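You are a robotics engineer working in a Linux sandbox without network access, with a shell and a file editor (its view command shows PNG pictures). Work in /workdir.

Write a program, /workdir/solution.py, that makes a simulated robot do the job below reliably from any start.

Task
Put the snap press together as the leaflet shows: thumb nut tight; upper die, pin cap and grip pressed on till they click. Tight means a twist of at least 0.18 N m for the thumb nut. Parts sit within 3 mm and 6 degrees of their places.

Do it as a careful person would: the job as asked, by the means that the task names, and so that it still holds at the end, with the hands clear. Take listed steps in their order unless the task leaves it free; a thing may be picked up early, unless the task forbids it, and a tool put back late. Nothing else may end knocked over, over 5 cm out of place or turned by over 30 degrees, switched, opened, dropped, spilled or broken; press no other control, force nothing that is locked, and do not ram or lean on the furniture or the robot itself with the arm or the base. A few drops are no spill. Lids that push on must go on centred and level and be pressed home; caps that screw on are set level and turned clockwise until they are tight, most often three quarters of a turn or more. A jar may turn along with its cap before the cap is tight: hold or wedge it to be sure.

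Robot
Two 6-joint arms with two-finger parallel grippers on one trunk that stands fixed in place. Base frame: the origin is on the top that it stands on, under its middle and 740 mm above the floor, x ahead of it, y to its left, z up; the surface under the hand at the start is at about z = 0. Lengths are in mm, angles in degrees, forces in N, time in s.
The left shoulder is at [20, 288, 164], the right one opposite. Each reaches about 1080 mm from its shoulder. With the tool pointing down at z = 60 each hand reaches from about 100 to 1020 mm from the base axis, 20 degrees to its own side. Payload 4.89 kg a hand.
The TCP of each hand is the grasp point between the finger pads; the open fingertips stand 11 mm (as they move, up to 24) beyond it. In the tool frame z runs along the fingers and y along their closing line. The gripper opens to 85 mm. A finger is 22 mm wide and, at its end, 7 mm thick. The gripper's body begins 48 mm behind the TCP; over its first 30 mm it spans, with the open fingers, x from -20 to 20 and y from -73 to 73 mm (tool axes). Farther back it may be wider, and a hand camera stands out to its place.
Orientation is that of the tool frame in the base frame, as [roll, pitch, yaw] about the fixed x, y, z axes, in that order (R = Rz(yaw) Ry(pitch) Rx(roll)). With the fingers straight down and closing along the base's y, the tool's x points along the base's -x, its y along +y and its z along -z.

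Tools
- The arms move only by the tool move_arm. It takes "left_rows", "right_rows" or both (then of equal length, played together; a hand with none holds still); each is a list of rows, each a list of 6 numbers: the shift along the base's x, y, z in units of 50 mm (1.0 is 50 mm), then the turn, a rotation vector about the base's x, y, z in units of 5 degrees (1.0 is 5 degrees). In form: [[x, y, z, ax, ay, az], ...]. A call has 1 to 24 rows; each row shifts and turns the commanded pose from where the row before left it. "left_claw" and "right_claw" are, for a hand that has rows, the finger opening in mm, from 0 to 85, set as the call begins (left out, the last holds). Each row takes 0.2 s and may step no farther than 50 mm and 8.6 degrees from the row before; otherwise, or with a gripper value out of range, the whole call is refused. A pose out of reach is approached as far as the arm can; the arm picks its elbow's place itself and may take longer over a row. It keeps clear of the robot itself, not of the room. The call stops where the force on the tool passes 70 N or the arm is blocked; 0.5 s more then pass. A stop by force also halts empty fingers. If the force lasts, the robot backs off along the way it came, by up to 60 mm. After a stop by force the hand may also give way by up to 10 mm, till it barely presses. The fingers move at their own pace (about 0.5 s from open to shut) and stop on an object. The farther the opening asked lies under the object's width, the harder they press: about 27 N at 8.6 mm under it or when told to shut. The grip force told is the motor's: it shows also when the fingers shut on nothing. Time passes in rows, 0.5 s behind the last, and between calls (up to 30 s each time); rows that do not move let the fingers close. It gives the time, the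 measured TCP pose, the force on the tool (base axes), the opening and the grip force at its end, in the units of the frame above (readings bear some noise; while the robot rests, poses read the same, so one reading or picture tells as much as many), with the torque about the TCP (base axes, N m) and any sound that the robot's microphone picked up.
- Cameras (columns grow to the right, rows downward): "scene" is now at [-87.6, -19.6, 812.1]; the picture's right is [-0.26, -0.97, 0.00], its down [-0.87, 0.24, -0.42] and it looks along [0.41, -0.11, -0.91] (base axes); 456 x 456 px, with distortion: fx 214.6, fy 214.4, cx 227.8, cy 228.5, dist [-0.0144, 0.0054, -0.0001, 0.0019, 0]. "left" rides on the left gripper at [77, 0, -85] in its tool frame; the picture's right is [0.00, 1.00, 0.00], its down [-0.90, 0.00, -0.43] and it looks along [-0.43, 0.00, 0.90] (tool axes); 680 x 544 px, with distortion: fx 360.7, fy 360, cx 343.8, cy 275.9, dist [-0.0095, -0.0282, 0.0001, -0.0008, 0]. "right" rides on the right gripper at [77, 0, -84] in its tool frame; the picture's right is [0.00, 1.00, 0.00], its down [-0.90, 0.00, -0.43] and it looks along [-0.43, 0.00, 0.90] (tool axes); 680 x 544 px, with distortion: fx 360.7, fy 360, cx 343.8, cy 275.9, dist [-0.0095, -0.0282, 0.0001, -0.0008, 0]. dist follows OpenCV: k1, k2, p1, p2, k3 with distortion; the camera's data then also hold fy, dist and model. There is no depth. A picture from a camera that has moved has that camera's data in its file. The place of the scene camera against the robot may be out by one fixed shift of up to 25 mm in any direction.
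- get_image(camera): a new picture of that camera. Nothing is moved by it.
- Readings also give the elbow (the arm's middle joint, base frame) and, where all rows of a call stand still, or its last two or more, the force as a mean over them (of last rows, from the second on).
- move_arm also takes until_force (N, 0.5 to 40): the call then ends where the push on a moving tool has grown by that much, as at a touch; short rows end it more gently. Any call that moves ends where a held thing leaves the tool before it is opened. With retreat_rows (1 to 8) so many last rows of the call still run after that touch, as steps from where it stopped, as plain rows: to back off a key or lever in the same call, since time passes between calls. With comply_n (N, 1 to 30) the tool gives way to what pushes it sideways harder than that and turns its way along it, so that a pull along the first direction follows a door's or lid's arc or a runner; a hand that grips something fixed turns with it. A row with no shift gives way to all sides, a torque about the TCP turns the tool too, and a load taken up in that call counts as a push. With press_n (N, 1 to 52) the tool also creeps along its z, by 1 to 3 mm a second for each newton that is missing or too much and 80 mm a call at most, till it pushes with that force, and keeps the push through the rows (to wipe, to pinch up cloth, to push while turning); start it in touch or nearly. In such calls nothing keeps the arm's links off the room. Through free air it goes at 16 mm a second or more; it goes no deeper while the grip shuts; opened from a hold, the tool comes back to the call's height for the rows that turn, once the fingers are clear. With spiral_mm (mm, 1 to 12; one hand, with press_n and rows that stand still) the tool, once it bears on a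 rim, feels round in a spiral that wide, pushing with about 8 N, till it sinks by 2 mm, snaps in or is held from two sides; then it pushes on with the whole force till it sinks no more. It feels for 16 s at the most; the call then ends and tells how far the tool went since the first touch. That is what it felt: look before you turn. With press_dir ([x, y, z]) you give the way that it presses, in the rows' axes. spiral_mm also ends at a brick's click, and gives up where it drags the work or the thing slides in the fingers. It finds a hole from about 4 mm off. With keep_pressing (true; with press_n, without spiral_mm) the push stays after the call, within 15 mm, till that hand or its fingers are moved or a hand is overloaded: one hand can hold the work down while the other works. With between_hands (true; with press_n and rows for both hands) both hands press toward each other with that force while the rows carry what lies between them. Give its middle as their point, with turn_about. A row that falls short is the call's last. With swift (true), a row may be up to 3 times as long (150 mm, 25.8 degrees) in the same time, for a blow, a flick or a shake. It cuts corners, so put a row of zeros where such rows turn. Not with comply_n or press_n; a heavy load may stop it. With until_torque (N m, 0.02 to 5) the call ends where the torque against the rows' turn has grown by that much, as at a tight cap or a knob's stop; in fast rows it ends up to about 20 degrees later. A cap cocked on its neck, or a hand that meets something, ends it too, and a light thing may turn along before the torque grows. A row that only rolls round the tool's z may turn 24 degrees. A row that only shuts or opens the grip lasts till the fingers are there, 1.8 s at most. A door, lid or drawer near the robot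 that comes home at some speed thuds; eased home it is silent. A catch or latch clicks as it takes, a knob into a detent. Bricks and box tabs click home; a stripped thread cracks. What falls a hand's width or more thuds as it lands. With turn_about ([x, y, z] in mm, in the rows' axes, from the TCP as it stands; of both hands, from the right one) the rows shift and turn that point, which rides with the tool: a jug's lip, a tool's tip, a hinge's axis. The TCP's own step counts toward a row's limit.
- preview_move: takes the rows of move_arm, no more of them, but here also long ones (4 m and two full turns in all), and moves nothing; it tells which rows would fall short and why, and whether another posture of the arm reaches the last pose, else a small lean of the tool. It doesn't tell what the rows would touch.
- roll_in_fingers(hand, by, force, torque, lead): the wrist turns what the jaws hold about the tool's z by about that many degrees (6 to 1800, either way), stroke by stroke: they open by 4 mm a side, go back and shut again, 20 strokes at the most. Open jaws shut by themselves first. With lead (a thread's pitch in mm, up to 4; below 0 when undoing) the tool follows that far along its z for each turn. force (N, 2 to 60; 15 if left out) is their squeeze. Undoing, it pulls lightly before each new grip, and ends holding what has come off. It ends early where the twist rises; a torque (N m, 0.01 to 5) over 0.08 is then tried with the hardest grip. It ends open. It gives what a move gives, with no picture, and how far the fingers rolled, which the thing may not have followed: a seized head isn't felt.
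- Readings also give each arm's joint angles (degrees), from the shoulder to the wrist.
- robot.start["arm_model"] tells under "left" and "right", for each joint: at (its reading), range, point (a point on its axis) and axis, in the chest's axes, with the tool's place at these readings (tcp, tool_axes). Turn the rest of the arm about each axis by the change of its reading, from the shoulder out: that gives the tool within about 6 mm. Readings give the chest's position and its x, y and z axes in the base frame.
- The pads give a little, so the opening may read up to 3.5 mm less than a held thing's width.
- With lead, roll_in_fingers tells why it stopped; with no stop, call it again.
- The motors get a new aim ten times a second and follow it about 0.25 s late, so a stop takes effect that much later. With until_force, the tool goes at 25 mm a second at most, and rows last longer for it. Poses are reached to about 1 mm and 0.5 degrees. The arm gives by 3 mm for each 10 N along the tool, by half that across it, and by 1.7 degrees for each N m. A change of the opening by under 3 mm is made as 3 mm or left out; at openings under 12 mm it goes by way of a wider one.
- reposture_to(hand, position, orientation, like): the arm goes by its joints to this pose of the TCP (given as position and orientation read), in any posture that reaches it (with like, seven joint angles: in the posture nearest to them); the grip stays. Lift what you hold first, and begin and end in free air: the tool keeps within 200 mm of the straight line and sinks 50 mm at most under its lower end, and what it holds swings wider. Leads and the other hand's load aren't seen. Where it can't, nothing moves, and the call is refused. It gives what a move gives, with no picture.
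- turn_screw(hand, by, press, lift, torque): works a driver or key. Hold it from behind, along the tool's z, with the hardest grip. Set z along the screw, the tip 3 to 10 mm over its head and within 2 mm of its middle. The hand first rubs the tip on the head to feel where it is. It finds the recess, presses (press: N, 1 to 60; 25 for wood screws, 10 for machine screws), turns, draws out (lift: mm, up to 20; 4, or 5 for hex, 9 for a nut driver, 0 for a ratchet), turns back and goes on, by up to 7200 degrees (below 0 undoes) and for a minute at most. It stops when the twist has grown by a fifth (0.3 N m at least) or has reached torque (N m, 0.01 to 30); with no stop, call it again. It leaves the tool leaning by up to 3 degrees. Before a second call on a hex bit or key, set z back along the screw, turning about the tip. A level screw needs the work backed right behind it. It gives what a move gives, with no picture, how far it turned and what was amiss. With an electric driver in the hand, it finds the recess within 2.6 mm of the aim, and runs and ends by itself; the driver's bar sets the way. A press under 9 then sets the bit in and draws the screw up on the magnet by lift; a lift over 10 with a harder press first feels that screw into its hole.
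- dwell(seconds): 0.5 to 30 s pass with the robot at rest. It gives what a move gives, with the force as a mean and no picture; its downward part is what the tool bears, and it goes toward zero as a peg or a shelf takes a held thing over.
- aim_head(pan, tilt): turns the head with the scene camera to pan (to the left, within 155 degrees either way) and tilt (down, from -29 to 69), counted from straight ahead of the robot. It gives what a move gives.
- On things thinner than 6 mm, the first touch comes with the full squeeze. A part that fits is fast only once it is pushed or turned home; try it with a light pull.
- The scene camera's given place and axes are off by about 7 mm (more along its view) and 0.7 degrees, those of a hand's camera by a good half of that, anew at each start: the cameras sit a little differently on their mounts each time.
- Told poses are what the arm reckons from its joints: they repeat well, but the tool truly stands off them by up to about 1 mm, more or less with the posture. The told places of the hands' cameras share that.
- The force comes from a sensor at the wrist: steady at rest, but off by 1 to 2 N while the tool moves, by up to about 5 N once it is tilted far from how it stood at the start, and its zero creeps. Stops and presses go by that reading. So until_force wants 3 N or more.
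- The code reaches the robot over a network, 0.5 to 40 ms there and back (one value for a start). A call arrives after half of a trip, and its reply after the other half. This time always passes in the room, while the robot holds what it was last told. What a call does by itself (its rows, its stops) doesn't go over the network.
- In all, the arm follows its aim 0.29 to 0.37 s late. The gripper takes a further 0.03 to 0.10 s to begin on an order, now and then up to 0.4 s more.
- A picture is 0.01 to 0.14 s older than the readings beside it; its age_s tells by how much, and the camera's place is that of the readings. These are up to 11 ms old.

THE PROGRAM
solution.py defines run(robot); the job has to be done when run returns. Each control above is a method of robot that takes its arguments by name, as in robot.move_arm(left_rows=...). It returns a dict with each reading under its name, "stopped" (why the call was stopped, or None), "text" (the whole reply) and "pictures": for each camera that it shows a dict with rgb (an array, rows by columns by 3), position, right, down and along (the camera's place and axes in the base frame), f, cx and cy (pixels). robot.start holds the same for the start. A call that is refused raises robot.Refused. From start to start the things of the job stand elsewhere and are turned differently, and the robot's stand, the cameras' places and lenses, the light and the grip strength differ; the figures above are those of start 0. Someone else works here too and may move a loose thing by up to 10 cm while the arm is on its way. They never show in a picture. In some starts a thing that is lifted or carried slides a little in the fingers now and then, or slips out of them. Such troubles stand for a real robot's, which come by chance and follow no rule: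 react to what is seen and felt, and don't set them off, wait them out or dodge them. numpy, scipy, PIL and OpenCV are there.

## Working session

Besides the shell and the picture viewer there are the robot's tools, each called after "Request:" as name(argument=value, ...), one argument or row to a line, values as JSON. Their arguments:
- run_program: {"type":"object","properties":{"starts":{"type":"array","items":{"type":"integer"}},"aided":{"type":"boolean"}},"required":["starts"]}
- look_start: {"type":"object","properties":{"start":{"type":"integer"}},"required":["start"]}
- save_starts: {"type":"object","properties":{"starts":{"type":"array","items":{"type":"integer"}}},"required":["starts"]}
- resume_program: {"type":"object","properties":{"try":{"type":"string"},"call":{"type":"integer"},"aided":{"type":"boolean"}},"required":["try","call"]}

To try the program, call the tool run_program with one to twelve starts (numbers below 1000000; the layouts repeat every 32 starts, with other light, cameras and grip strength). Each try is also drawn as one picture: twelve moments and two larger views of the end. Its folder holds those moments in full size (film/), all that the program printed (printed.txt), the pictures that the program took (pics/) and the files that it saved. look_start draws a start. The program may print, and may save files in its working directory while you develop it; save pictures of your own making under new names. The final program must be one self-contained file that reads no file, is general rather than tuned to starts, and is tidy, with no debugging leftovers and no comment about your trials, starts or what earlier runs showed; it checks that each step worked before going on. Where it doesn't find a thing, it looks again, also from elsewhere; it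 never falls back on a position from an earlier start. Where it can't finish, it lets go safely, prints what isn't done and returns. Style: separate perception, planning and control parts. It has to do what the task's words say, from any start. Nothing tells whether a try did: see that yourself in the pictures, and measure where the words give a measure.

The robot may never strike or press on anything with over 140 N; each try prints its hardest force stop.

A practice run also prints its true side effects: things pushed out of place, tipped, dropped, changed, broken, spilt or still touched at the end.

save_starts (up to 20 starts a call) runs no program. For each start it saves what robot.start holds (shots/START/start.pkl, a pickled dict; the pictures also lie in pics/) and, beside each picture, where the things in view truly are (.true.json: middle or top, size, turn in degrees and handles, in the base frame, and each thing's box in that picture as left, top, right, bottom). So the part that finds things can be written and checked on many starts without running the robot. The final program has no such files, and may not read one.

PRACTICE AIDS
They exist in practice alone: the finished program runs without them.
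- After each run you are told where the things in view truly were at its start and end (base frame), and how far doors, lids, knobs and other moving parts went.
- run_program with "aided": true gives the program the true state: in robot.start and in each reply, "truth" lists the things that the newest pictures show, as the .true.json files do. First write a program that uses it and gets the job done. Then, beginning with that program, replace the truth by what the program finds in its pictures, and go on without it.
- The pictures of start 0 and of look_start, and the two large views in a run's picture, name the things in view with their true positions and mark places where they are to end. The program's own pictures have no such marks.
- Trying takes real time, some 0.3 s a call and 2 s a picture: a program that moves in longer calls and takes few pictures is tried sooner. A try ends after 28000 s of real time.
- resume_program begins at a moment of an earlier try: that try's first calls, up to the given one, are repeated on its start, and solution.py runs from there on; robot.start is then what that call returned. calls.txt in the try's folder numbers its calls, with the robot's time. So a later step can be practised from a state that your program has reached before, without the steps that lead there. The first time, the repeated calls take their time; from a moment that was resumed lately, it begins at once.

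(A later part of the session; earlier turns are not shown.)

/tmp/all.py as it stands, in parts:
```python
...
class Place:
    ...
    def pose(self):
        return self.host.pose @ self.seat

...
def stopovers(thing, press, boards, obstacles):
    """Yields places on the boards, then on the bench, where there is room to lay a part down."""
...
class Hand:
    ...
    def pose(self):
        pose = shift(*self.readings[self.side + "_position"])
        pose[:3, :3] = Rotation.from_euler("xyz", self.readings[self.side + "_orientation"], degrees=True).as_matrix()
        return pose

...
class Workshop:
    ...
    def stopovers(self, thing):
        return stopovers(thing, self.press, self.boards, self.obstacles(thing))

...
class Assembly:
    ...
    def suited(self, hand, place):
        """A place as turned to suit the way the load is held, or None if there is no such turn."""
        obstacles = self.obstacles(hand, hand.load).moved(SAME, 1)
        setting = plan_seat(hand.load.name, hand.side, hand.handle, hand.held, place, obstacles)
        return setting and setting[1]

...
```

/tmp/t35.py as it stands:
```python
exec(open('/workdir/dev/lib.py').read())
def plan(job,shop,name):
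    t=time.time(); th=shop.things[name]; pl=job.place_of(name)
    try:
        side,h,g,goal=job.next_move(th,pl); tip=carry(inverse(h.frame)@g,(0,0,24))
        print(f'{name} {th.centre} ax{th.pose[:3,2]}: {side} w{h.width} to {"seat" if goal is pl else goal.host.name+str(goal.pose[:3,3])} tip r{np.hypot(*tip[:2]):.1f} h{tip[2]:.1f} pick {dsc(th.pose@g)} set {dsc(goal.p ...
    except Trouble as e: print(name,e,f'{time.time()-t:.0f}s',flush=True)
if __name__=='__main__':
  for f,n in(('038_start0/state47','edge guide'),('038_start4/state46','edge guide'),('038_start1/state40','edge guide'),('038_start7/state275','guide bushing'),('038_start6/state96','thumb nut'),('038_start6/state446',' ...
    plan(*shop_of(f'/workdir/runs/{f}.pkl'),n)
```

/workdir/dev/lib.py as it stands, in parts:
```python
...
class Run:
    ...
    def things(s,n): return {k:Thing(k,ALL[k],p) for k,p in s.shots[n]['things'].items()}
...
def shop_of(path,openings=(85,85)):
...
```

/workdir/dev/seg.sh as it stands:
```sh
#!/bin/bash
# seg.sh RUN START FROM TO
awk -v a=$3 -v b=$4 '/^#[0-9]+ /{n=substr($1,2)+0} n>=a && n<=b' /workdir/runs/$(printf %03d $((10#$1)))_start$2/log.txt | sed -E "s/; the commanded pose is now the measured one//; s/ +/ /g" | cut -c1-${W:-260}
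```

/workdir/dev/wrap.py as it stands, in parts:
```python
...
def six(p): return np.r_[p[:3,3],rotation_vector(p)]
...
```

```bash
cd /workdir; W=330 dev/seg.sh 40 67 440 482 | grep -v "== state" | grep -v "stop= {'hard"; echo; W=330 dev/seg.sh 40 64 119 176| grep -v "== state"; echo;  W=330 dev/seg.sh 40 76 105 420| grep -v "== state"
```

```text
#441 t966 [move_arm] {'until_torque': 0.24} l:p[250.6 30. 64.7] F[0.1 0.2 0.1] T[ 0.01 -0.05 -0.22] o26.7 g25.6 stop=stopped in row 6 (left hand): the torque grew by the amount asked {'hardest press of base, trunk or arm so far': '74 N', 'stops so far': 2}
#444 t968 stroke 0.24 reached 21.000000002799247 aside [-0.01 -0.02 0. ] nut -39.0 [259.0, 35.0, 42.0]
#447 t975 [move_arm] {'until_torque': 0.42} l:p[249.7 29.6 63.7] F[-0.1 0.5 -0.3] T[ 0.04 -0.02 -0.13] o26.7 g26.1 stop=stopped in row 16 (left hand): the torque grew by the amount asked {'hardest press of base, trunk or arm so far': '74 N', 'stops so far': 2}
#450 t980 stroke 0.42 reached 24.500000052512846 aside [-0.11 0.04 0. ] nut -40.0 [259.0, 35.0, 42.0]
#455 t984 inspect [0.66, 0.52] off [-0.09 0.19 -0.33] thumb nut c[261.32 36.01 42.9 ] ax[-0. -0. 1.] err[2.32 1.01 0.9 ] tilt 0
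#455 t984 DONE thumb nut
#462 t996 search 0.77 lower die c[391.35 231.24 30. ] ax[-0. -0. 1.] err[ 1.35 1.24 -1. ] tilt 0 1s
#462 t996 plan left w19 to seat tip r7.0 h23.9 pick h170 t60 camup 2s
#465 t1002 follow 0.66 d[-0.18 -1.29 -0.37] lower die c[391.17 229.95 29.63] ax[ 0. -0. 1.] err[ 1.17 -0.05 -1.37] tilt 0
#471 t1010 follow 0.57 d[-0.27 -0.06 -0.07] lower die c[390.9 229.89 29.56] ax[ 0. -0. 1.] err[ 0.9 -0.11 -1.44] tilt 0
#474 t1014 picked lower die opening 18.9 cpu 0s
#480 t1026 press [0.6] [329.17 29.08 0.02 0.01 -0. -0.15] [329.0, 30.0, 98.0]
#480 t1026 gauge 0.44 h110 t60 camup views 1 d[-5.95 0.27 6.89] r[-0.15 15.24 -0.21] slack [0. 0. 0.] lower die c[331.46 -0.95 51.11] ax[ 0.08 -0.25 0.97] err[-0.54 1.05 -9.89] tilt 0 | host [0. 0. 0.]
#480 t1026 TROUBLE lower die : the lower die can't be lined up as it is held @ ['step', 'mount', 'line_up'] l:[336.7 -16.4 84.3] h110 t60 camup o18.9 F[-0.9 -1.6 -2.8] r:[ 499.3 -398.7 399.1] h135 t0 camup o85.3 F[-1.3 -0.1 -0.4]

#125 t292 search 0.78 thumb nut c[216.58 119.05 6.96] ax[-0. -0. 1.] err[ 0.58 -0.95 -1.04] tilt 0 2s
#125 t292 plan left w28 to seat tip r0.5 h3.9 pick h140 t10 camup 6s
#128 t303 follow 0.63 d[-0.22 -0.23 0.39] thumb nut c[216.36 118.82 7.35] ax[-0. 0. 1.] err[ 0.36 -1.18 -0.65] tilt 0
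#134 t310 follow 0.52 d[-0.14 -0.11 0.22] thumb nut c[216.22 118.71 7.57] ax[-0. 0. 1.] err[ 0.22 -1.29 -0.43] tilt 0
#138 t316 picked thumb nut opening 27.5 cpu 0s
#152 t343 press [0.26, 0.53, 0.61] [ 328.34 -121.87 0.74 -0.06 -0.01 -0.15] [330.0, -120.0, 98.0]
#152 t343 slid search 2s [-1.57 0.14 2.56 -0.02 -0.46 0.01]
#152 t343 gauge 0.47 h-21 t10 camup views 3 d[-1.61 0.22 2.6 ] r[-0.02 -0.77 0.02] slack [0. 0. 0.] [0.48 0.86 0.3 ] [0.38 0.28 0.8 ] thumb nut c[ 257.13 -115.3 59.02] ax[ 0.02 -0. 1. ] err[-1.87 -0.3 -2.98] tilt 1 | host [0. 0. 0.]
#155 t350 [move_arm] {'until_force': 6} l:p[ 255.6 -115.4 74. ] F[0.1 0. 0.5] T[0.01 0.06 0. ] o27.5 g37.1 stop=stopped in row 7 (left hand): ASKED 
#155 t350 slide left 2.16 F[0.1 0. 0.5] off [ 0.38 -0.24 2.16 -0.16 0.06 0.06]
#175 t379 inspect [0.3, 0.49, 0.12, 0.16, 0.22, 0.14] off [ 2.68 -1.58 -3.13] thumb nut c[ 261.03 -118.23 45.59] ax[ 0.01 -0.02 1. ] err[-17.97 40.77 19.59] tilt 0
#175 t379 TROUBLE thumb nut : the thumb nut doesn't sit at its place @ ['step', 'mount', '_in', 'inspect'] l:[ 272.2 -118.4 130. ] h-0 t15 camdn o85.3 F[ 0.2 0.3 -0.9] r:[ 348.6 -169.2 139.6] h150 t55 camdn o85.3 F[-1.4 -1. -0.1]

#105 t243 follow 0.43 d[ 0.2 -0.33 0.51] thumb nut c[249.45 269.9 16.21] ax[-0. 0. 1.] err[ 0.45 -1.1 0.21] tilt 0
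#111 t251 picked thumb nut opening 26.8 cpu 1s
#122 t274 press [0.5, 0.67, 0.53] [329.19 29.61 0.35 -0. 0.04 0.12] [330.0, 30.0, 98.0]
#122 t274 gauge 0.52 h50 t20 camup views 3 d[ 0.06 -0.23 0.07] r[ 0.03 0.57 -0. ] slack [0. 0. 0.] [ 0.98 -1.2 0.63] [ 0.75 -0.26 0.82] thumb nut c[260.11 33.04 61.36] ax[-0.01 -0. 1. ] err[-0.89 0.04 0.36] tilt 0 | host [0. 0. 0.]
#124 t279 [move_arm] {'until_force': 6} l:p[255.6 30.1 69.8] F[-0.3 0.4 -0.1] T[-0.05 -0.04 -0.02] o26.5 g21.4 stop=stopped in row 7 (left hand): ASKED 
#124 t279 slide left 0.71 F[-0.3 0.4 -0.1] off [ 0. 0.28 0.71 0.06 -0.06 -0.08]
#130 t285 inspect [0.61, 0.65] off [-0.01 0.91 0.19] thumb nut c[259.2 35.38 48.59] ax[0. 0. 1.] err[-0.8 0.38 0.59] tilt 0
#215 t500 [move_arm] {'until_torque': 0.24} l:p[253.7 44.3 63.7] F[-1.8 -0.7 2.6] T[ 0.16 0.05 -0.03] o27.2 g22.3 stop=stopped in row 19 (left hand): the torque grew by the amount asked 
#218 t505 stroke 0.24 reached 126.00000001679925 aside [-0.1 -0.07 0. ] nut -90.0 [259.0, 35.0, 42.0]
#221 t509 [move_arm] {'until_torque': 0.24} l:p[252.8 27.2 63.4] F[ 0.8 -1.4 -0.7] T[ 0.01 -0.05 -0.07] o27.2 g21.9 stop=stopped in row 4 (left hand): the torque grew by the amount asked 
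#224 t511 stroke 0.24 reached 14.000000001866583 aside [ 0.08 -0.16 0. ] nut -90.0 [259.0, 35.0, 42.0]
#230 t528 stroke 0.42 reached inf aside [ 0.07 -0.29 -0. ] nut -91.0 [259.0, 34.0, 42.0]
#232 t530 [move_arm] {'until_torque': 0.24} l:p[253.1 27.6 63.8] F[-0.3 -0.7 -0.8] T[-0.09 -0.08 -0.08] o26.8 g22.0 stop=stopped in row 3 (left hand): the torque grew by the amount asked 
#235 t532 stroke 0.24 reached 14.000000001866583 aside [ 0.03 -0.07 0. ] nut -92.0 [259.0, 34.0, 42.0]
#241 t548 stroke 0.42 reached inf aside [ 0.29 -0.2 0. ] nut -93.0 [259.0, 34.0, 42.0]
#243 t551 [move_arm] {'until_torque': 0.24} l:p[253. 27.8 63.3] F[ 0.3 -1.5 -0.9] T[-0.03 -0.2 -0.12] o26.8 g21.5 stop=stopped in row 4 (left hand): the torque grew by the amount asked 
#246 t553 stroke 0.24 reached 14.000000001866583 aside [ 0.08 -0.12 0. ] nut -93.0 [259.0, 34.0, 42.0]
#252 t568 stroke 0.42 reached inf aside [ 0.27 -0.27 0. ] nut -94.0 [259.0, 34.0, 42.0]
#259 t585 [move_arm] {'until_torque': 0.24} l:p[253. 27.9 63.7] F[ 0.8 -1.1 -0.9] T[ 0. -0.04 -0.2 ] o26.8 g21.7 stop=stopped in row 3 (left hand): the torque grew by the amount asked 
#262 t587 stroke 0.24 reached 14.000000001866583 aside [ 0.12 -0.13 -0. ] nut -95.0 [259.0, 34.0, 42.0]
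#268 t603 stroke 0.42 reached inf aside [-0.16 0.07 0. ] nut -96.0 [259.0, 34.0, 42.0]
#270 t606 [move_arm] {'until_torque': 0.24} l:p[251.9 27.1 63.8] F[-0.1 1.3 -0.6] T[-0.07 -0.16 -0.32] o26.8 g22.0 stop=stopped in row 3 (left hand): the torque grew by the amount asked 
#273 t608 stroke 0.24 reached 14.000000001866583 aside [-0.14 0.11 0. ] nut -96.0 [259.0, 34.0, 42.0]
#279 t623 stroke 0.42 reached inf aside [-0.07 0.15 0. ] nut -97.0 [259.0, 34.0, 42.0]
#281 t626 [move_arm] {'until_torque': 0.24} l:p[250.8 26.3 63.7] F[-0.1 0.9 -0.8] T[ 0.09 -0.1 -0.28] o26.8 g21.9 stop=stopped in row 3 (left hand): the torque grew by the amount asked 
#284 t628 stroke 0.24 reached 14.000000001866583 aside [-0.1 0.09 0. ] nut -97.0 [259.0, 34.0, 42.0]
#290 t643 stroke 0.42 reached inf aside [-0.04 0.03 0. ] nut -98.0 [259.0, 34.0, 42.0]
#290 t643 TROUBLE thumb nut : the thumb nut doesn't get tight @ ['step', 'tighten'] l:[255.1 25.2 63.8] h63 t35 camdn o36.0 F[-0.3 -0.2 -1. ] r:[ 500. -401.1 400.5] h26 t0 camdn o85.1 F[ 0.1 -0.4 -0.2]
#296 t651 press [0.6] [329.89 29.91 0.24 -0. 0.02 0.27] [329.0, 30.0, 98.0]
#303 t662 search 0.42 thumb nut c[258.52 32.96 41.1 ] ax[-0. -0. 1.] err[-0.48 -1.04 -0.9 ] tilt 0 2s
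#311 t674 search 0.45 thumb nut c[258.32 32.71 42.41] ax[ 0. -0. 1.] err[-0.68 -1.29 0.41] tilt 0 2s
#311 t674 plan left w28 to seat tip r0.4 h2.6 pick h40 t10 camdn 2s
#315 t683 follow 0.53 d[0.89 0.6 1.02] thumb nut c[259.21 33.31 43.43] ax[ 0. -0. 1.] err[ 0.21 -0.69 1.43] tilt 0
#319 t688 follow 0.45 d[0.21 0.03 0.36] thumb nut c[259.42 33.33 43.79] ax[0. 0. 1.] err[ 0.42 -0.67 1.79] tilt 0
#322 t692 [move_arm] {'until_force': 12.0} l:p[255.8 32. 62. ] F[-0.4 1. 0.4] T[-0.07 0.04 0.06] o27.2 g22.0 stop=stopped in row 3 (left hand): ASKED 
#324 t696 TROUBLE thumb nut : the thumb nut didn't come with the fingers @ ['step', 'mount', 'fetch', 'pick'] l:[249. 24. 121.2] h41 t10 camdn o36.4 F[-0.2 0.2 -0.4] r:[ 500. -401. 400.5] h26 t0 camdn o85.1 F[ 0.1 0.3 -0.7]
#330 t702 press [0.61] [330.12 29.77 -0.16 0.02 0.02 0.23] [329.0, 30.0, 98.0]
#337 t712 search 0.51 thumb nut c[260.14 34.91 41.16] ax[ 0. -0. 1.] err[ 1.14 0.91 -0.84] tilt 0 1s
#345 t727 search 0.45 thumb nut c[258.14 33.79 40.03] ax[-0. -0. 1.] err[-0.86 -0.21 -1.97] tilt 0 1s
#351 t743 [move_arm] {'until_torque': 0.24} l:p[252. 27.5 62.2] F[-0.5 2.3 -0.3] T[ 0. 0.04 -0.21] o26.8 g21.6 stop=stopped in row 4 (left hand): the torque grew by the amount asked 
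#354 t745 stroke 0.24 reached 14.000000001866583 aside [-0.21 0.19 0. ] nut -98.0 [259.0, 34.0, 42.0]
#357 t750 [move_arm] {'until_torque': 0.42} l:p[251.7 27.7 63.2] F[ 0.9 0. -0.6] T[ 0. -0.05 -0.28] o26.8 g21.6 stop=stopped in row 13 (left hand): the torque grew by the amount asked 
#360 t754 stroke 0.42 reached 17.50000003751334 aside [-0.24 0.05 0. ] nut -98.0 [259.0, 34.0, 42.0]
#368 t762 inspect [0.6, 0.0, 0.58] off [-0.23 -0.37 -0.13] thumb nut c[259.89 34.11 42.24] ax[-0. 0. 1.] err[0.89 0.11 0.24] tilt 0
#368 t762 DONE thumb nut
#374 t772 search 0.67 lower die c[392.06 230.13 30.81] ax[ 0. -0. 1.] err[ 2.06 0.13 -0.19] tilt 0 1s
#374 t772 plan left w19 to seat tip r7.0 h22.1 pick h160 t60 camup 1s
#378 t780 follow 0.55 d[-0.46 -1.3 -0.27] lower die c[391.6 228.82 30.53] ax[0. 0. 1.] err[ 1.6 -1.18 -0.47] tilt 0
#382 t785 follow 0.50 d[ 0.03 -0.34 -0.2 ] lower die c[391.64 228.48 30.33] ax[0. 0. 1.] err[ 1.64 -1.52 -0.67] tilt 0
#388 t794 picked lower die opening 18.7 cpu 1s
#400 t816 press [0.54, 0.59, 0.54] [329.04 27.45 -0.04 -0.05 0.02 0.28] [329.0, 30.0, 98.0]
#400 t816 gauge 0.50 h120 t60 camup views 3 d[ 0.13 -0.06 0.12] r[0. 0.07 0. ] slack [0. 0. 0.] [-0.63 -0.08 -0.75] [-0.74 -0.25 0.29] lower die c[330.83 -5.4 59.31] ax[0. 0. 1.] err[ 0.83 -2.4 -0.69] tilt 0 | host [0. 0. 0.]
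#403 t823 [move_arm] {'until_force': 6} l:p[336.3 -19.5 66.3] F[-0.2 -1.7 -0.5] T[ 0.19 0.05 -0.17] o18.7 g22.0 stop=stopped in row 8 (left hand): ASKED 
#403 t823 slide left -0.33 F[-0.2 -1.7 -0.5] off [-0.2 -0.01 -0.33 0.11 0.31 0.08]
#409 t829 inspect [0.51, 0.54] off [-0.36 -0.07 -0.08] lower die c[328.95 -7.65 43.36] ax[-0. -0.01 1. ] err[ 0.95 -1.65 -0.64] tilt 0
#409 t829 DONE lower die
#416 t841 search 0.66 guide bushing c[351.76 429.69 19.05] ax[ 0. -0. 1.] err[ 1.76 -0.31 0.05] tilt 0 0s
#416 t841 plan left w30.5 to seat tip r0.0 h29.0 pick h90 t0 camdn 1s
#419 t845 follow 0.57 d[ 0.1 -0.15 0.09] guide bushing c[351.86 429.53 19.14] ax[0. 0. 1.] err[ 1.86 -0.47 0.14] tilt 0
```

```bash
cd /workdir; W=400 dev/seg.sh 40 76 640 806 | grep -E "gauge|slide|inspect|press_n|heard|DONE|plan"; echo; W=400 dev/seg.sh 40 82 616 790| grep -E "gauge|slide|inspect|press_n|heard|DONE|plan"; echo; W=300 dev/seg.sh 40 68 630 680| grep -E "gauge|slide|inspect|press_n|heard|DONE|plan"; echo; W=300 dev/seg.sh 40 85 355 410 | grep -v "== state"; echo;  W=300 dev/seg.sh 40 95 268 305 | grep -v "== state"
```

```text
#642 t1230 slide left -0.52 F[ 0.6 -0.5 2.4] off [-0.42 0.22 -0.52 0.07 -0.1 0.27]
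#648 t1236 inspect [0.54, 0.56] off [ 0.07 0.16 -0.79] press lever c[329.54 14.88 179.26] ax[ 0. -0.01 1. ] err[ 0.54 24.88 -12.74] tilt 65
#648 t1236 DONE press lever
#655 t1246 plan right w19 to seat tip r7.2 h49.0 pick h170 t40 camup 2s
#678 t1282 gauge 0.38 h36 t71 camdn views 3 d[-2.26 -0.17 0.55] r[-0. -1.67 0.03] slack [0. 0. 0.] [ 0.23 -2.44 0.46] [-0.2 -1.82 -0.99] pivot pin c[284.83 58.51 180.9 ] ax[-1. 0.02 -0.01] err[ 0.83 -2.49 -0.1 ] tilt 87 | host [0. 0. 0.]
#681 t1289 slide left 31.89 F[ 0.3 -2.3 -1.2] off [-31.89 -0.77 -0.58 0.13 0.18 -0.11]
#682 t1296 [move_arm] {'press_n': 8, 'press_dir': [0.9999994896399653, 0.0009064895251503765, -0.0004460902432700526], 'spiral_mm': 3} r:p[285.7 50.3 183.8] F[-0.2 -1.9 -0.9] T[ 0.27 -0.09 0.34] o18.7 g21.7 stop=stopped in row 2 (right hand): it sank and bears again, or is held from two sides {'the right tool went since the first touch': [32.3, 0.0, 0.1]}
#683 t1297 slide left -0.28 F[-0.4 -2.2 -1.5] off [ 0.28 0. -0. -0. 0. 0. ]
#689 t1302 inspect [0.42, 0.62] off [-0.26 0.48 -0.87] pivot pin c[327.86 58.3 179.36] ax[-1. -0.01 -0.01] err[ 0.86 -0.7 -0.64] tilt 90
#689 t1302 DONE pivot pin
#697 t1317 plan right w20 to seat tip r7.2 h10.0 pick h-130 t40 camup 7s
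#723 t1369 gauge 0.57 h-171 t50 camdn views 3 d[ 1.32 0.84 -1.74] r[-0.31 1.07 -0.43] slack [0. 0. 0.] [-0.07 -0.1 0.99] [ 1.56 -1.12 -0.45] pin cap c[368.19 57.73 180.37] ax[1. 0.02 0.03] err[ 0.19 -0.27 0.37] tilt 89 | host [ 24.75 30.33 179.74]
#733 t1392 slide left -0.50 F[ 7.2 0.5 -0.5] off [-0.5 0.4 -0.5 -0.37 -0.21 0.27]
#734 t1393 [move_arm] {} l:p[276.4 58.1 191.2] F[-8.2 1.4 0.3] T[-0.09 0.03 -0.07] o0.0 g12.4 r:p[370.6 62.2 187.3] F[10.5 -0.7 -0.1] T[0.02 0.04 0.05] o19.6 g22.1 stop= {'heard': 'snap'}
#745 t1407 inspect [0.0, 0.45, 0.34] off [0.52 0.68 0.08] pin cap c[352.66 59.81 180.28] ax[1. 0.02 0.03] err[ 1.66 -1.19 0.28] tilt 90
#745 t1407 DONE pin cap
#752 t1425 plan right w23 to seat tip r0.3 h45.9 pick h-111 t24 camup 18s
#776 t1486 gauge 0.39 h-125 t18 camdn views 3 d[-2.38 0.65 2.18] r[-0.51 -2.04 0.52] slack [0. 0. 0.] [0.57 0.11 0.32] [-0.36 -0.36 0.15] lever grip c[ 332.1 -138.76 219.56] ax[ 0.01 -0.89 0.45] err[ 0.1 -2.76 -1.44] tilt 66 | host [ 0.43 29.8 179.94]
#782 t1499 slide left 51.22 F[ 1.1 -0.9 -0.2] off [ 0.9 -46.43 21.6 0.1 -0.05 -0.05]
#783 t1516 [move_arm] {'press_n': 8, 'press_dir': [-0.010348536941678019, 0.9066801811589111, -0.42169177947497827], 'spiral_mm': 3} r:p[ 336.6 -131.2 248.8] F[ 0.4 -6. 2.3] T[-0.29 0.05 0.06] o23.9 g22.4 stop= {'the right tool went since the first touch': [-0.2, 2.4, -0.4]}
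#784 t1518 slide left 48.41 F[ 0.9 -0.4 0.9] off [ 0.65 -44.01 20.15 0.1 -0.2 -0.15]
#785 t1531 [move_arm] {'press_n': 8, 'press_dir': [-0.010348536941678019, 0.9066801811589111, -0.42169177947497827], 'spiral_mm': 3} r:p[ 339.4 -112.3 241.5] F[ 0.8 -0.8 0.1] T[-0.1 0.13 0. ] o23.9 g22.1 stop=stopped in row 2 (right hand): it sank and bears again, or is held from two sides {'the right tool went since the first touch': [2.7, 18.5, -7.4]}
#786 t1532 slide left 27.61 F[ 0.7 1. -1. ] off [ 0.36 -25.15 11.41 0.2 -0.1 0.02]
#787 t1540 [move_arm] {'press_n': 8, 'press_dir': [-0.010348536941678019, 0.9066801811589111, -0.42169177947497827], 'spiral_mm': 3} r:p[339.5 -85.7 225.7] F[ 0.4 -3.7 0. ] T[-0.1 0.08 -0.02] o23.9 g21.8 stop=stopped in row 2 (right hand): it sank and bears again, or is held from two sides {'the right tool went since the first touch': [0.1, 24.8, -14.8]}
#788 t1541 slide left -0.31 F[ 1. -2.8 0.2] off [-0.06 0.17 -0.37 -0.2 -0. 0.1 ]
#793 t1548 [move_arm] {} l:p[329.5 100.1 176.8] F[-2.1 7.6 -0.1] T[ 0.7 -0.04 -0.05] o0.0 g17.9 r:p[339.3 -84.4 224. ] F[ -1.3 -14.8 3.9] T[-0.28 0.15 0. ] o23.9 g21.5 stop= {'heard': 'snap'}
#801 t1555 inspect [0.48, 0.59] off [ 2.42 0.02 -1.26] lever grip c[334.08 -86.22 197.41] ax[ 0.06 -0.87 0.48] err[ 0.08 -1.22 -1.59] tilt 65
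#801 t1555 DONE lever grip

#616 t1128 inspect [0.51, 0.58] off [ 0.43 -0.07 -0.64] press lever c[328.85 14.22 179.96] ax[ 0. -0.01 1. ] err[ -0.15 25.22 -12.04] tilt 65
#616 t1128 DONE press lever
#623 t1142 plan right w19 to seat tip r7.0 h51.2 pick h150 t60 camup 2s
#647 t1186 gauge 0.56 h-0 t30 camdn views 3 d[-0.09 -0.37 -1.01] r[-0.13 0.24 -0.19] slack [0. 0. 0.] [ 0.13 -1.13 1.83] [-1.85 -1.91 0.9 ] pivot pin c[281.93 59.22 181.8 ] ax[-1. -0.01 0.01] err[-2.07 -1.78 -0.2 ] tilt 90 | host [0. 0. 0.]
#650 t1195 slide left 0.35 F[-0.7 0.4 -0.6] off [-0.34 0.88 -0.17 0.11 0.11 0.35]
#656 t1200 inspect [0.48, 0.46] off [-0.7 -1.08 -0.94] pivot pin c[324.56 56.35 179.54] ax[-1. 0.02 -0. ] err[-2.44 -2.65 -0.46] tilt 90
#656 t1200 DONE pivot pin
#662 t1210 plan right w20 to seat tip r7.2 h10.0 pick h-140 t40 camup 4s
#685 t1252 gauge 0.60 h-173 t51 camdn views 3 d[-1.83 -0.21 -0.43] r[0.1 0.9 0.13] slack [0. 0. 0.] [-1.39 -0.03 -0.87] [-2.07 0.31 -0.4 ] pin cap c[361.25 55.89 181.2 ] ax[ 1. -0.02 0.02] err[-1.75 -0.11 0.2 ] tilt 90 | host [ 24.49 28.5 179.11]
#694 t1273 slide left 0.03 F[ 8.7 0.1 -1.2] off [ 0.03 0.14 0.31 0.25 -0.26 0.03]
#696 t1276 [move_arm] {} l:p[277. 59.9 191.7] F[-9.3 0.4 -0.6] T[0.14 0.24 0.11] o0.0 g13.2 r:p[371.8 59.4 186.2] F[13.8 0.9 0.5] T[ 0.13 0.48 -0.21] o19.6 g22.3 stop= {'heard': 'snap'}
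#707 t1291 inspect [0.0, 0.51, 0.45] off [-0.17 0.59 0.34] pin cap c[349.71 59.02 179.54] ax[ 1. -0.02 0.03] err[-1.29 1.02 -0.46] tilt 90
#707 t1291 DONE pin cap
#714 t1302 plan right w23 to seat tip r5.4 h50.0 pick h-65 t19 camdn 2s
#736 t1344 gauge 0.65 h-156 t10 camup views 3 d[-2.09 0.51 1.71] r[-0.16 -0.78 -0.15] slack [0. 0. 0.] [-0.17 -0.41 -0.98] [ 0.01 -0.35 -0. ] lever grip c[ 326.49 -133.09 219.48] ax[ 0.01 -0.92 0.4 ] err[-0.51 -0.09 -0.52] tilt 66 | host [ 1.15 28.91 179.72]
#743 t1362 slide left 48.54 F[ 1.8 -1.3 0. ] off [ -0.37 -43.79 20.97 -0.02 0.21 -0.29]
#744 t1379 [move_arm] {'press_n': 8, 'press_dir': [0.02519478617379293, 0.901444133432798, -0.43216165615335644], 'spiral_mm': 3} r:p[ 331.4 -142. 248.8] F[ 1.3 -6.3 1.8] T[-0.23 0.23 -0.01] o24.4 g22.6 stop= {'the right tool went since the first touch': [2.4, 0.6, 0.4]}
#764 t1408 gauge 0.54 h-148 t11 camup views 3 d[ 0.41 -0.55 -0.16] r[0.28 0.2 0.53] slack [0. 0. 0.] [ 0.16 -0.65 0.45] [-1.18 -0.08 -1.03] lever grip c[ 332.76 -135.49 224.41] ax[ 0. -0.9 0.44] err[-0.24 0.51 -0.59] tilt 64 | host [ 0.11 30.79 179.75]
#771 t1430 slide left 0.07 F[ 1.4 -2.2 0.1] off [ 1.44 -0.05 -0.01 -0.37 0.17 -0.04]
#777 t1438 [move_arm] {} l:p[329.1 99.8 175.9] F[-1.1 6.2 -6.1] T[-0.39 0.02 0.23] o0.0 g19.2 r:p[336.9 -98.3 224.8] F[ 1.3 -16.2 3. ] T[-0.22 0.31 0.12] o24.4 g22.8 stop= {'heard': 'snap'}
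#785 t1446 inspect [0.56, 0.63] off [ 0.82 0.67 -0.06] lever grip c[333.09 -84.9 199.18] ax[ 0.02 -0.91 0.42] err[0.09 0.1 0.18] tilt 65
#785 t1446 DONE lever grip

#638 t1215 gauge 0.72 h-116 t49 camup views 3 d[ 0.57 0.16 -0.51] r[-0.32 -0.15 0.77] slack [0. 0. 0.] [0.1 0.18 0.26] [ 0.28 -0.1 0.02] lever grip c[ 330.77 -134.14 221. ] ax[-0.01 -0.91 0.42] err[-0.23 0.86 1. ] tilt 65 | host [ 0.7 30. 180.14]
#647 t1240 slide left -0.08 F[ 0.3 -1.6 2.3] off [ 0.35 0.38 0.63 -0.11 0.06 -0.04]
#654 t1249 [move_arm] {} l:p[330.7 100.7 176.3] F[ 0.2 8.2 -7.2] T[-0.44 0.34 -0.04] o0.0 g30.6 r:p[336.6 -67.3 210. ] F[ 0.4 -15.5 7.2] T[-0.09 0.22 0.01] o22.4 g37.8 stop= {'heard': 'snap'}
#662 t1258 inspect [0.65, 0.75] off [0.95 2.88 0.22] lever grip c[330.53 -83. 199.16] ax[ 0.01 -0.91 0.42] err[0.53 1. 0.16] tilt 65
#662 t1258 TROUBLE lever grip : the lever grip doesn't sit at its place @ ['step', 'mount', '_in', 'inspect'] l:[334.7 128. 171.3] h-100 t97 camup o0.0 F[ 0. 0.3 -2.9] r:[349.6 -39.6 235.1] h-114 t50 camup o31.2 F[ 0.1 -1.6 -1.1]
#674 t1276 DONE lever grip

#360 t653 search 0.56 return spring c[431.28 229.99 10.56] ax[-0.47 -0.88 0.03] err[ 0.28 -0.01 0.56] tilt 90 1s
#360 t653 plan left w20.5 to seat tip r3.1 h18.6 pick h43 t9 camdn 5s
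#364 t666 follow 0.42 d[-0.79 0.35 -0.14] return spring c[430.49 230.34 10.43] ax[-0.47 -0.88 0.03] err[-0.51 0.34 0.43] tilt 90
#368 t672 follow 0.00 d[-0.1 -0.04 -0.04] return spring c[430.4 230.3 10.39] ax[-0.48 -0.88 0.03] err[-0.6 0.3 0.39] tilt 90
#368 t672 TROUBLE return spring : the return spring has been moved @ ['step', 'mount', 'fetch', 'pick'] l:[425.2 223.2 31.4] h44 t9 camdn o31.7 F[ 0.4 0.3 -0.2] r:[ 389.2 -216. 164.7] h135 t60 camup o85.1 F[ 1.4 -0.7 -0.6]
#374 t682 press [0.61] [ 328.83 -121.11 0.39 0. -0.02 0.28] [328.0, -121.0, 98.0]
#380 t692 search 0.60 return spring c[431.37 230.3 9.63] ax[-0.43 -0.9 0.06] err[ 0.37 0.3 -0.37] tilt 90 1s
#380 t692 plan left w20.5 to seat tip r3.1 h18.6 pick h43 t7 camdn 10s
#384 t712 follow 0.39 d[-0.74 0.43 0.2 ] return spring c[430.63 230.73 9.84] ax[-0.45 -0.89 0.05] err[-0.37 0.73 -0.16] tilt 90
#388 t717 follow 0.00 d[-0.11 0.06 0.01] return spring c[430.52 230.79 9.84] ax[-0.46 -0.89 0.05] err[-0.48 0.79 -0.16] tilt 90
#388 t717 TROUBLE return spring : the return spring has been moved @ ['step', 'mount', 'fetch', 'pick'] l:[425.6 223.2 30.8] h41 t8 camdn o31.4 F[ 0.2 0. -0.4] r:[ 389.2 -215.9 164.7] h135 t60 camup o85.1 F[ 1.3 -0.8 -0.8]
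#394 t728 press [0.62] [ 328.58 -120.86 0.34 0. -0.02 0.19] [328.0, -121.0, 98.0]
#400 t738 search 0.59 return spring c[431.55 230.33 10.15] ax[-0.45 -0.89 0.11] err[0.55 0.33 0.15] tilt 90 1s
#400 t738 plan left w20.5 to seat tip r5.6 h18.2 pick h-6 t10 camup 6s
#403 t747 follow 0.47 d[-0.27 -0.4 0.96] return spring c[431.28 229.93 11.11] ax[-0.45 -0.89 0.1 ] err[ 0.28 -0.07 1.11] tilt 90
#407 t752 follow 0.48 d[-0.01 -0.12 -0.11] return spring c[431.27 229.81 11. ] ax[-0.45 -0.89 0.08] err[ 0.27 -0.19 1. ] tilt 90
#410 t756 picked return spring opening 20.8 cpu 0s

#268 t556 search 0.72 guide bushing c[260.7 329.22 26.3 ] ax[ 0. -0. 1.] err[ 0.7 -0.78 -0.7 ] tilt 0 2s
#268 t556 plan left w30.5 to seat tip r0.0 h29.7 pick h90 t0 camdn 2s
#271 t566 follow 0.62 d[-1.03 0.99 1.01] guide bushing c[259.67 330.2 27.31] ax[-0. -0. 1.] err[-0.33 0.2 0.31] tilt 0
#277 t571 follow 0.62 d[-0.14 -0.09 0.36] guide bushing c[259.52 330.11 27.67] ax[-0. -0. 1.] err[-0.48 0.11 0.67] tilt 0
#287 t581 TROUBLE guide bushing : the guide bushing didn't come with the fingers @ ['step', 'mount', 'fetch', 'pick'] l:[259.6 330.3 90.2] h21 t0 camdn o38.8 F[ 0.1 0.3 -0.2] r:[278.7 -21.1 128.2] h15 t59 camdn o85.2 F[-2.2 2.4 -0.7]
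#292 t588 press [0.6] [329.62 29.26 0.39 -0. -0. 0.14] [329.0, 30.0, 98.0]
#298 t595 search 0.72 guide bushing c[260.53 329.14 26.12] ax[-0. 0. 1.] err[ 0.53 -0.86 -0.88] tilt 0 3s
#298 t595 plan left w30.5 to seat tip r0.0 h29.7 pick h-35 t0 camdn 1s
#301 t602 follow 0.62 d[-0.17 1.04 1.07] guide bushing c[260.36 330.18 27.19] ax[-0. 0. 1.] err[0.36 0.18 0.19] tilt 0
```

```bash
cd /workdir; cat > /tmp/t62.py <<'E'
exec(open('/tmp/t35.py').read().split("if __name__")[0])
job,shop=shop_of('/workdir/runs/040_start67/state486.pkl')
L=shop.hands['left']; print('clutter',len(shop.clutter.rows)); 
C=shop.clutter.rows; big=C[C[:,12]>7]; print(big[:,9:15]); sm=C[C[:,12]<=7]
import collections
print(sorted(collections.Counter((int(r[9]//60*60),int(r[10]//60*60)) for r in sm).items()))
for n,t in shop.things.items(): print(n,t.centre)
print('held',six(L.held))
t0=time.time()
for k,spot in enumerate(shop.stopovers(L.load)):
    if k%8==0: print(spot.host.name,spot.pose[:3,3],job.suited(L,spot) is not None)
print(time.time()-t0)
job,shop=shop_of('/workdir/runs/040_start87/state428.pkl')
for n,t in shop.things.items(): print(n,t.centre,t.pose[:3,2])
C=shop.clutter.rows; sm=C[C[:,12]<=7]; print(sorted(collections.Counter((int(r[9]//60*60),int(r[10]//60*60)) for r in sm).items()))
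plan(job,shop,'upper die')
E
OMP_NUM_THREADS=1 python3 /tmp/t62.py; W=300 dev/seg.sh 40 87 415 560 | grep -v "== state"
```

```text
clutter 531
[[ 100.   -894.91  500.    600.    275.    500.  ]
 [ 285.    957.59  500.    415.    272.5   500.  ]]
[((120, -720), 6), ((120, -660), 11), ((180, -720), 10), ((180, -660), 23), ((180, -600), 15), ((180, -540), 12), ((180, -480), 14), ((180, 480), 6), ((180, 540), 6), ((180, 600), 11), ((180, 660), 5), ((240, -720), 10), ((240, -660), 25), ((240, -600), 25), ((240, -540), 25), ((240, -480), 23), ((240, 480), 3), ((240, 540), 3), ((240, 600), 17), ((240, 660), 10), ((300, -720), 10), ((300, -660), 24), ((300, -600), 22), ((300, -540), 25), ((300, -480), 22), ((300, 480), 2), ((300, 540), 4), ((300, 600), 6), ((300, 660), 8), ((360, -720), 10), ((360, -660), 16), ((360, 480), 1), ((360, 540), 2), ((420, -720), 9), ((420, -660), 15), ((480, -720), 10), ((480, -660), 15), ((480, -240), 3), ((480, -180), 9), ((480, -120), 20), ((480, -60), 16), ((540, -720), 8), ((540, -660), 12)]
press [329.48  42.03 106.97]
press board [329.49  31.02   9.07]
leaflet [ 547.02 -215.96  131.41]
small board [330.67 276.09  14.85]
lever board [ 331.6  -255.81   14.85]
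ram [390.88 320.87  53.  ]
upper die [270.81 231.04  16.  ]
pivot pin [ 257.17 -180.29   34.45]
press lever [ 409.54 -221.24   28.  ]
lever grip [ 373.52 -365.48   20.  ]
guide bushing [219.54 359.06  19.44]
pin cap [ 270.87 -242.08   15.56]
return spring [345.36 197.74  21.7 ]
edge guide [324.05  35.19  32.55]
thumb nut [259.4   36.03  42.5 ]
lower die [331.66 -63.95  81.41]
held [-28.4    0.32  39.05  11.98 134.92   4.57]
lever board [ 320.81 -266.52   19.  ] False
lever board [ 320.81 -266.52   19.  ] False
small board [300.66 264.67  19.  ] False
small board [270.68 284.69  19.  ] False
press [ 410.77 -460.22   11.36] False
press [328.51 409.57  11.27] False
0.10848498344421387
press [330.77  40.56 106.69] [-0. -0.  1.]
press board [330.72  29.57   8.78] [-0. -0.  1.]
leaflet [ 578.68 -155.35  131.41] [0. 0. 1.]
small board [330.14 279.35  14.85] [ 0. -0.  1.]
lever board [ 339.9  -244.17   14.85] [0. 0. 1.]
pivot pin [ 257.15 -178.76   34.45] [0. 0. 1.]
press lever [ 413.23 -201.83   28.  ] [0. 0. 1.]
lever grip [502.34 277.64   9.14] [ 1.   -0.02  0.06]
pin cap [ 260.58 -248.81   13.52] [-0. -0.  1.]
edge guide [326.    34.6   32.63] [ 0.   -0.01  1.  ]
thumb nut [260.81  35.13  42.12] [0. 0. 1.]
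lower die [330.76  -5.32  44.28] [-0.01 -0.03  1.  ]
guide bushing [330.8   -4.96 120.29] [ 0.   -0.01  1.  ]
return spring [331.37  -4.94 147.33] [-0.01  0.    1.  ]
ram [331.21  -4.35 124.43] [0. 0. 1.]
upper die [272.96 230.98  15.49] [-0.  0. -1.]
[((120, -720), 6), ((120, -660), 6), ((180, -720), 10), ((180, -660), 20), ((180, -600), 15), ((180, -540), 12), ((180, -480), 13), ((180, 480), 4), ((180, 540), 10), ((180, 600), 8), ((180, 660), 4), ((240, -720), 10), ((240, -660), 25), ((240, -600), 25), ((240, -540), 25), ((240, -480), 17), ((240, 480), 5), ((240, 540), 22), ((240, 600), 23), ((240, 660), 10), ((300, -720), 10), ((300, -660), 16), ((300, -600), 18), ((300, -540), 25), ((300, -480), 22), ((300, 480), 15), ((300, 540), 25), ((300, 600), 22), ((300, 660), 10), ((360, -720), 10), ((360, -660), 15), ((360, 480), 4), ((360, 540), 5), ((420, -720), 10), ((420, -660), 15), ((420, 360), 5), ((480, -720), 10), ((480, -660), 15), ((480, -180), 10), ((480, 300), 25), ((480, 360), 25), ((540, -720), 8), ((540, -660), 15), ((540, -180), 8), ((600, -720), 4)]
upper die there is no way to take the upper die 17s
#415 t832 [move_arm] {'until_force': 6} l:p[331.3 -6.1 181.4] F[ 0. -0.4 0.1] T[0.12 0.02 0. ] o24.7 g41.6 stop=stopped in row 11 (left hand): ASKED 
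#415 t832 slide left 0.82 F[ 0. -0.4 0.1] off [ 0.26 -1.24 0.81 -0.1 0.01 0.01]
#421 t837 inspect [0.52, 0.44] off [ 0.33 0.67 -0.37] ram c[331.21 -4.35 124.43] ax[0. 0. 1.] err[ 2.21 -0.35 -0.57] tilt 180
#421 t837 DONE ram
#428 t849 search 0.75 upper die c[272.96 230.98 15.49] ax[-0. 0. -1.] err[ 1.96 -0.02 -0.51] tilt 180 2s
#428 t849 plan none 20s
#428 t849 TROUBLE upper die : there is no way to take the upper die @ ['step', 'mount', 'fetch', 'next_move'] l:[269.6 229.7 102.5] h30 t25 camdn o85.1 F[ 1. -0.9 -1.5] r:[414.6 -28.1 219.5] h165 t60 camup o85.1 F[ 0.1 -0.8 0.3]
#433 t877 press [0.63] [330.06 29.34 0.14 0.04 0. -0.02] [329.0, 30.0, 98.0]
#440 t888 search 0.73 upper die c[272.94 230.9 15.9 ] ax[-0. 0. -1.] err[ 1.94 -0.1 -0.1 ] tilt 180 1s
#440 t888 plan none 25s
#440 t888 TROUBLE upper die : there is no way to take the upper die @ ['step', 'mount', 'fetch', 'next_move'] l:[270.2 229.6 101.1] h30 t25 camdn o85.1 F[ 0.9 -1.1 -1.2] r:[414.5 -28.1 219.5] h165 t60 camup o85.1 F[-0.2 -0.6 0.5]
#445 t920 press [0.62] [329.93 29.52 0.11 0.03 0. 0.01] [329.0, 30.0, 98.0]
#452 t931 search 0.74 upper die c[272.68 230.72 15.74] ax[-0. 0. -1.] err[ 1.68 -0.28 -0.26] tilt 180 1s
#452 t931 plan none 24s
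#452 t931 plan none 22s
#452 t931 TROUBLE upper die : there is no way to take the upper die @ ['step', 'mount', 'fetch', 'next_move', 'next_move'] l:[269.8 228.6 100.9] h30 t25 camdn o85.1 F[ 1.3 -0.9 -1.1] r:[414.5 -28.1 219.5] h165 t60 camup o85.1 F[-0.2 -1. 0.5]
#486 t1007 press [0.61, 0.56, 0.67, 0.55, 0.48, 0.66] [330.19 29.56 0.5 0.04 -0.01 -0.17] [329.0, 30.0, 98.0]
#486 t1007 search 0.78 leaflet c[ 580.52 -155.51 131.41] ax[ 0. -0. 1.] err[-21.48 -1.51 -1.59] tilt 0 2s
#486 t1007 search 0.73 small board c[329.28 279.73 14.85] ax[ 0. -0. 1.] err[ 1.28 -0.27 -0.15] tilt 0 5s
#486 t1007 search 0.67 lever board c[ 340.71 -245.34 14.85] ax[0. 0. 1.] err[ 0.71 -1.34 -0.15] tilt 0 8s
#486 t1007 search 0.41 lever grip c[502.81 276.78 10.26] ax[ 0.99 -0.04 0.1 ] err[239.81 594.78 -33.74] tilt 0 7s
#486 t1007 search 0.64 pin cap c[ 261.35 -248.65 14.75] ax[-0. -0. 1.] err[ 1.35 -0.65 -0.25] tilt 0 4s
#493 t1043 inspect [0.0, 0.54, 0.5] off [0.22 0.18 0.95] ram c[330.95 -4.25 125.82] ax[-0. -0.01 1. ] err[ 1.95 -0.25 0.82] tilt 180
#498 t1050 press [0.6] [330.44 30.12 -0.27 0.01 -0. -0.46] [329.0, 30.0, 98.0]
#505 t1061 search 0.73 upper die c[272.34 232.21 15.64] ax[ 0. 0. -1.] err[ 1.34 1.21 -0.36] tilt 180 1s
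#505 t1061 plan left w14 to small board[280.54 227.83 16.45] tip r1.3 h7.0 pick h70 t40 camdn 17s
#508 t1084 follow 0.53 d[ 0.38 -0.18 0.13] upper die c[272.71 232.03 15.77] ax[ 0. -0. -1.] err[ 1.71 1.03 -0.23] tilt 180
#513 t1090 follow 0.51 d[ 0.17 -0.07 0.35] upper die c[272.88 231.96 16.12] ax[ 0. -0. -1.] err[1.88 0.96 0.12] tilt 180
#516 t1094 picked upper die opening 13.7 cpu 1s
#518 t1102 [move_arm] {'until_force': 4} l:p[292.4 228.4 31.8] F[-0.7 -0.2 0.4] T[ 0.04 -0.07 0. ] o13.7 g41.3 stop=stopped in row 11 (left hand): ASKED 
#518 t1102 slide left -1.05 F[-0.7 -0.2 0.4] off [ 0.54 -0.14 -1.05 -0.06 -0.08 0.16]
#527 t1112 search 0.69 upper die c[275.76 226.35 14.53] ax[-1. -0.08 0. ] err[ 1.76 -0.65 -0.47] tilt 90 1s
#527 t1112 plan right w14 to seat tip r2.7 h15.5 pick h179 t40 camup 11s
#531 t1134 follow 0.50 d[-0.6 -0.2 -0.29] upper die c[275.16 226.15 14.24] ax[-1. -0.08 -0. ] err[ 1.16 -0.85 -0.76] tilt 90
#534 t1137 follow 0.57 d[ 0.2 -0.05 -0.34] upper die c[275.36 226.1 13.9 ] ax[-1. -0.09 0. ] err[ 1.36 -0.9 -1.1 ] tilt 90
#540 t1146 picked upper die opening 13.7 cpu 0s
#551 t1168 press [0.38, 0.54, 0.59] [328.85 28.92 0.94 0.01 0.01 -0.05] [329.0, 30.0, 98.0]
#551 t1168 gauge 0.47 h149 t50 camdn views 3 d[ 1.34 0.64 -0.6 ] r[-0.18 0.33 -0.31] slack [0. 0. 0.] [ 0.03 0.08 -1.46] [-0.44 0.61 0.29] upper die c[332.34 -5.3 69.48] ax[ 0.01 0.01 -1. ] err[ 0.34 -1.3 0.48] tilt 180 | host [ 1.12 -33.49 80.25]
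#556 t1180 [move_arm] {'until_force': 3} l:p[329.5 -4.7 193.5] F[-0.2 -1.2 0.4] T[ 0.18 -0.05 0. ] o0.0 g34.0 stop=stopped in row 8 (left hand): ASKED 
#557 t1182 [move_arm] {'until_force': 6} r:p[347.3 -13.9 87.8] F[ 0.1 -0.8 -1.4] T[ 0. -0.06 -0.07] o13.7 g41.9 stop=stopped in row 5 (right hand): ASKED 
#557 t1182 slide left 0.13 F[ 0.1 -0.8 -1.4] off [ 0.09 0.1 -0.13 -0.06 -0.04 -0.12]
```

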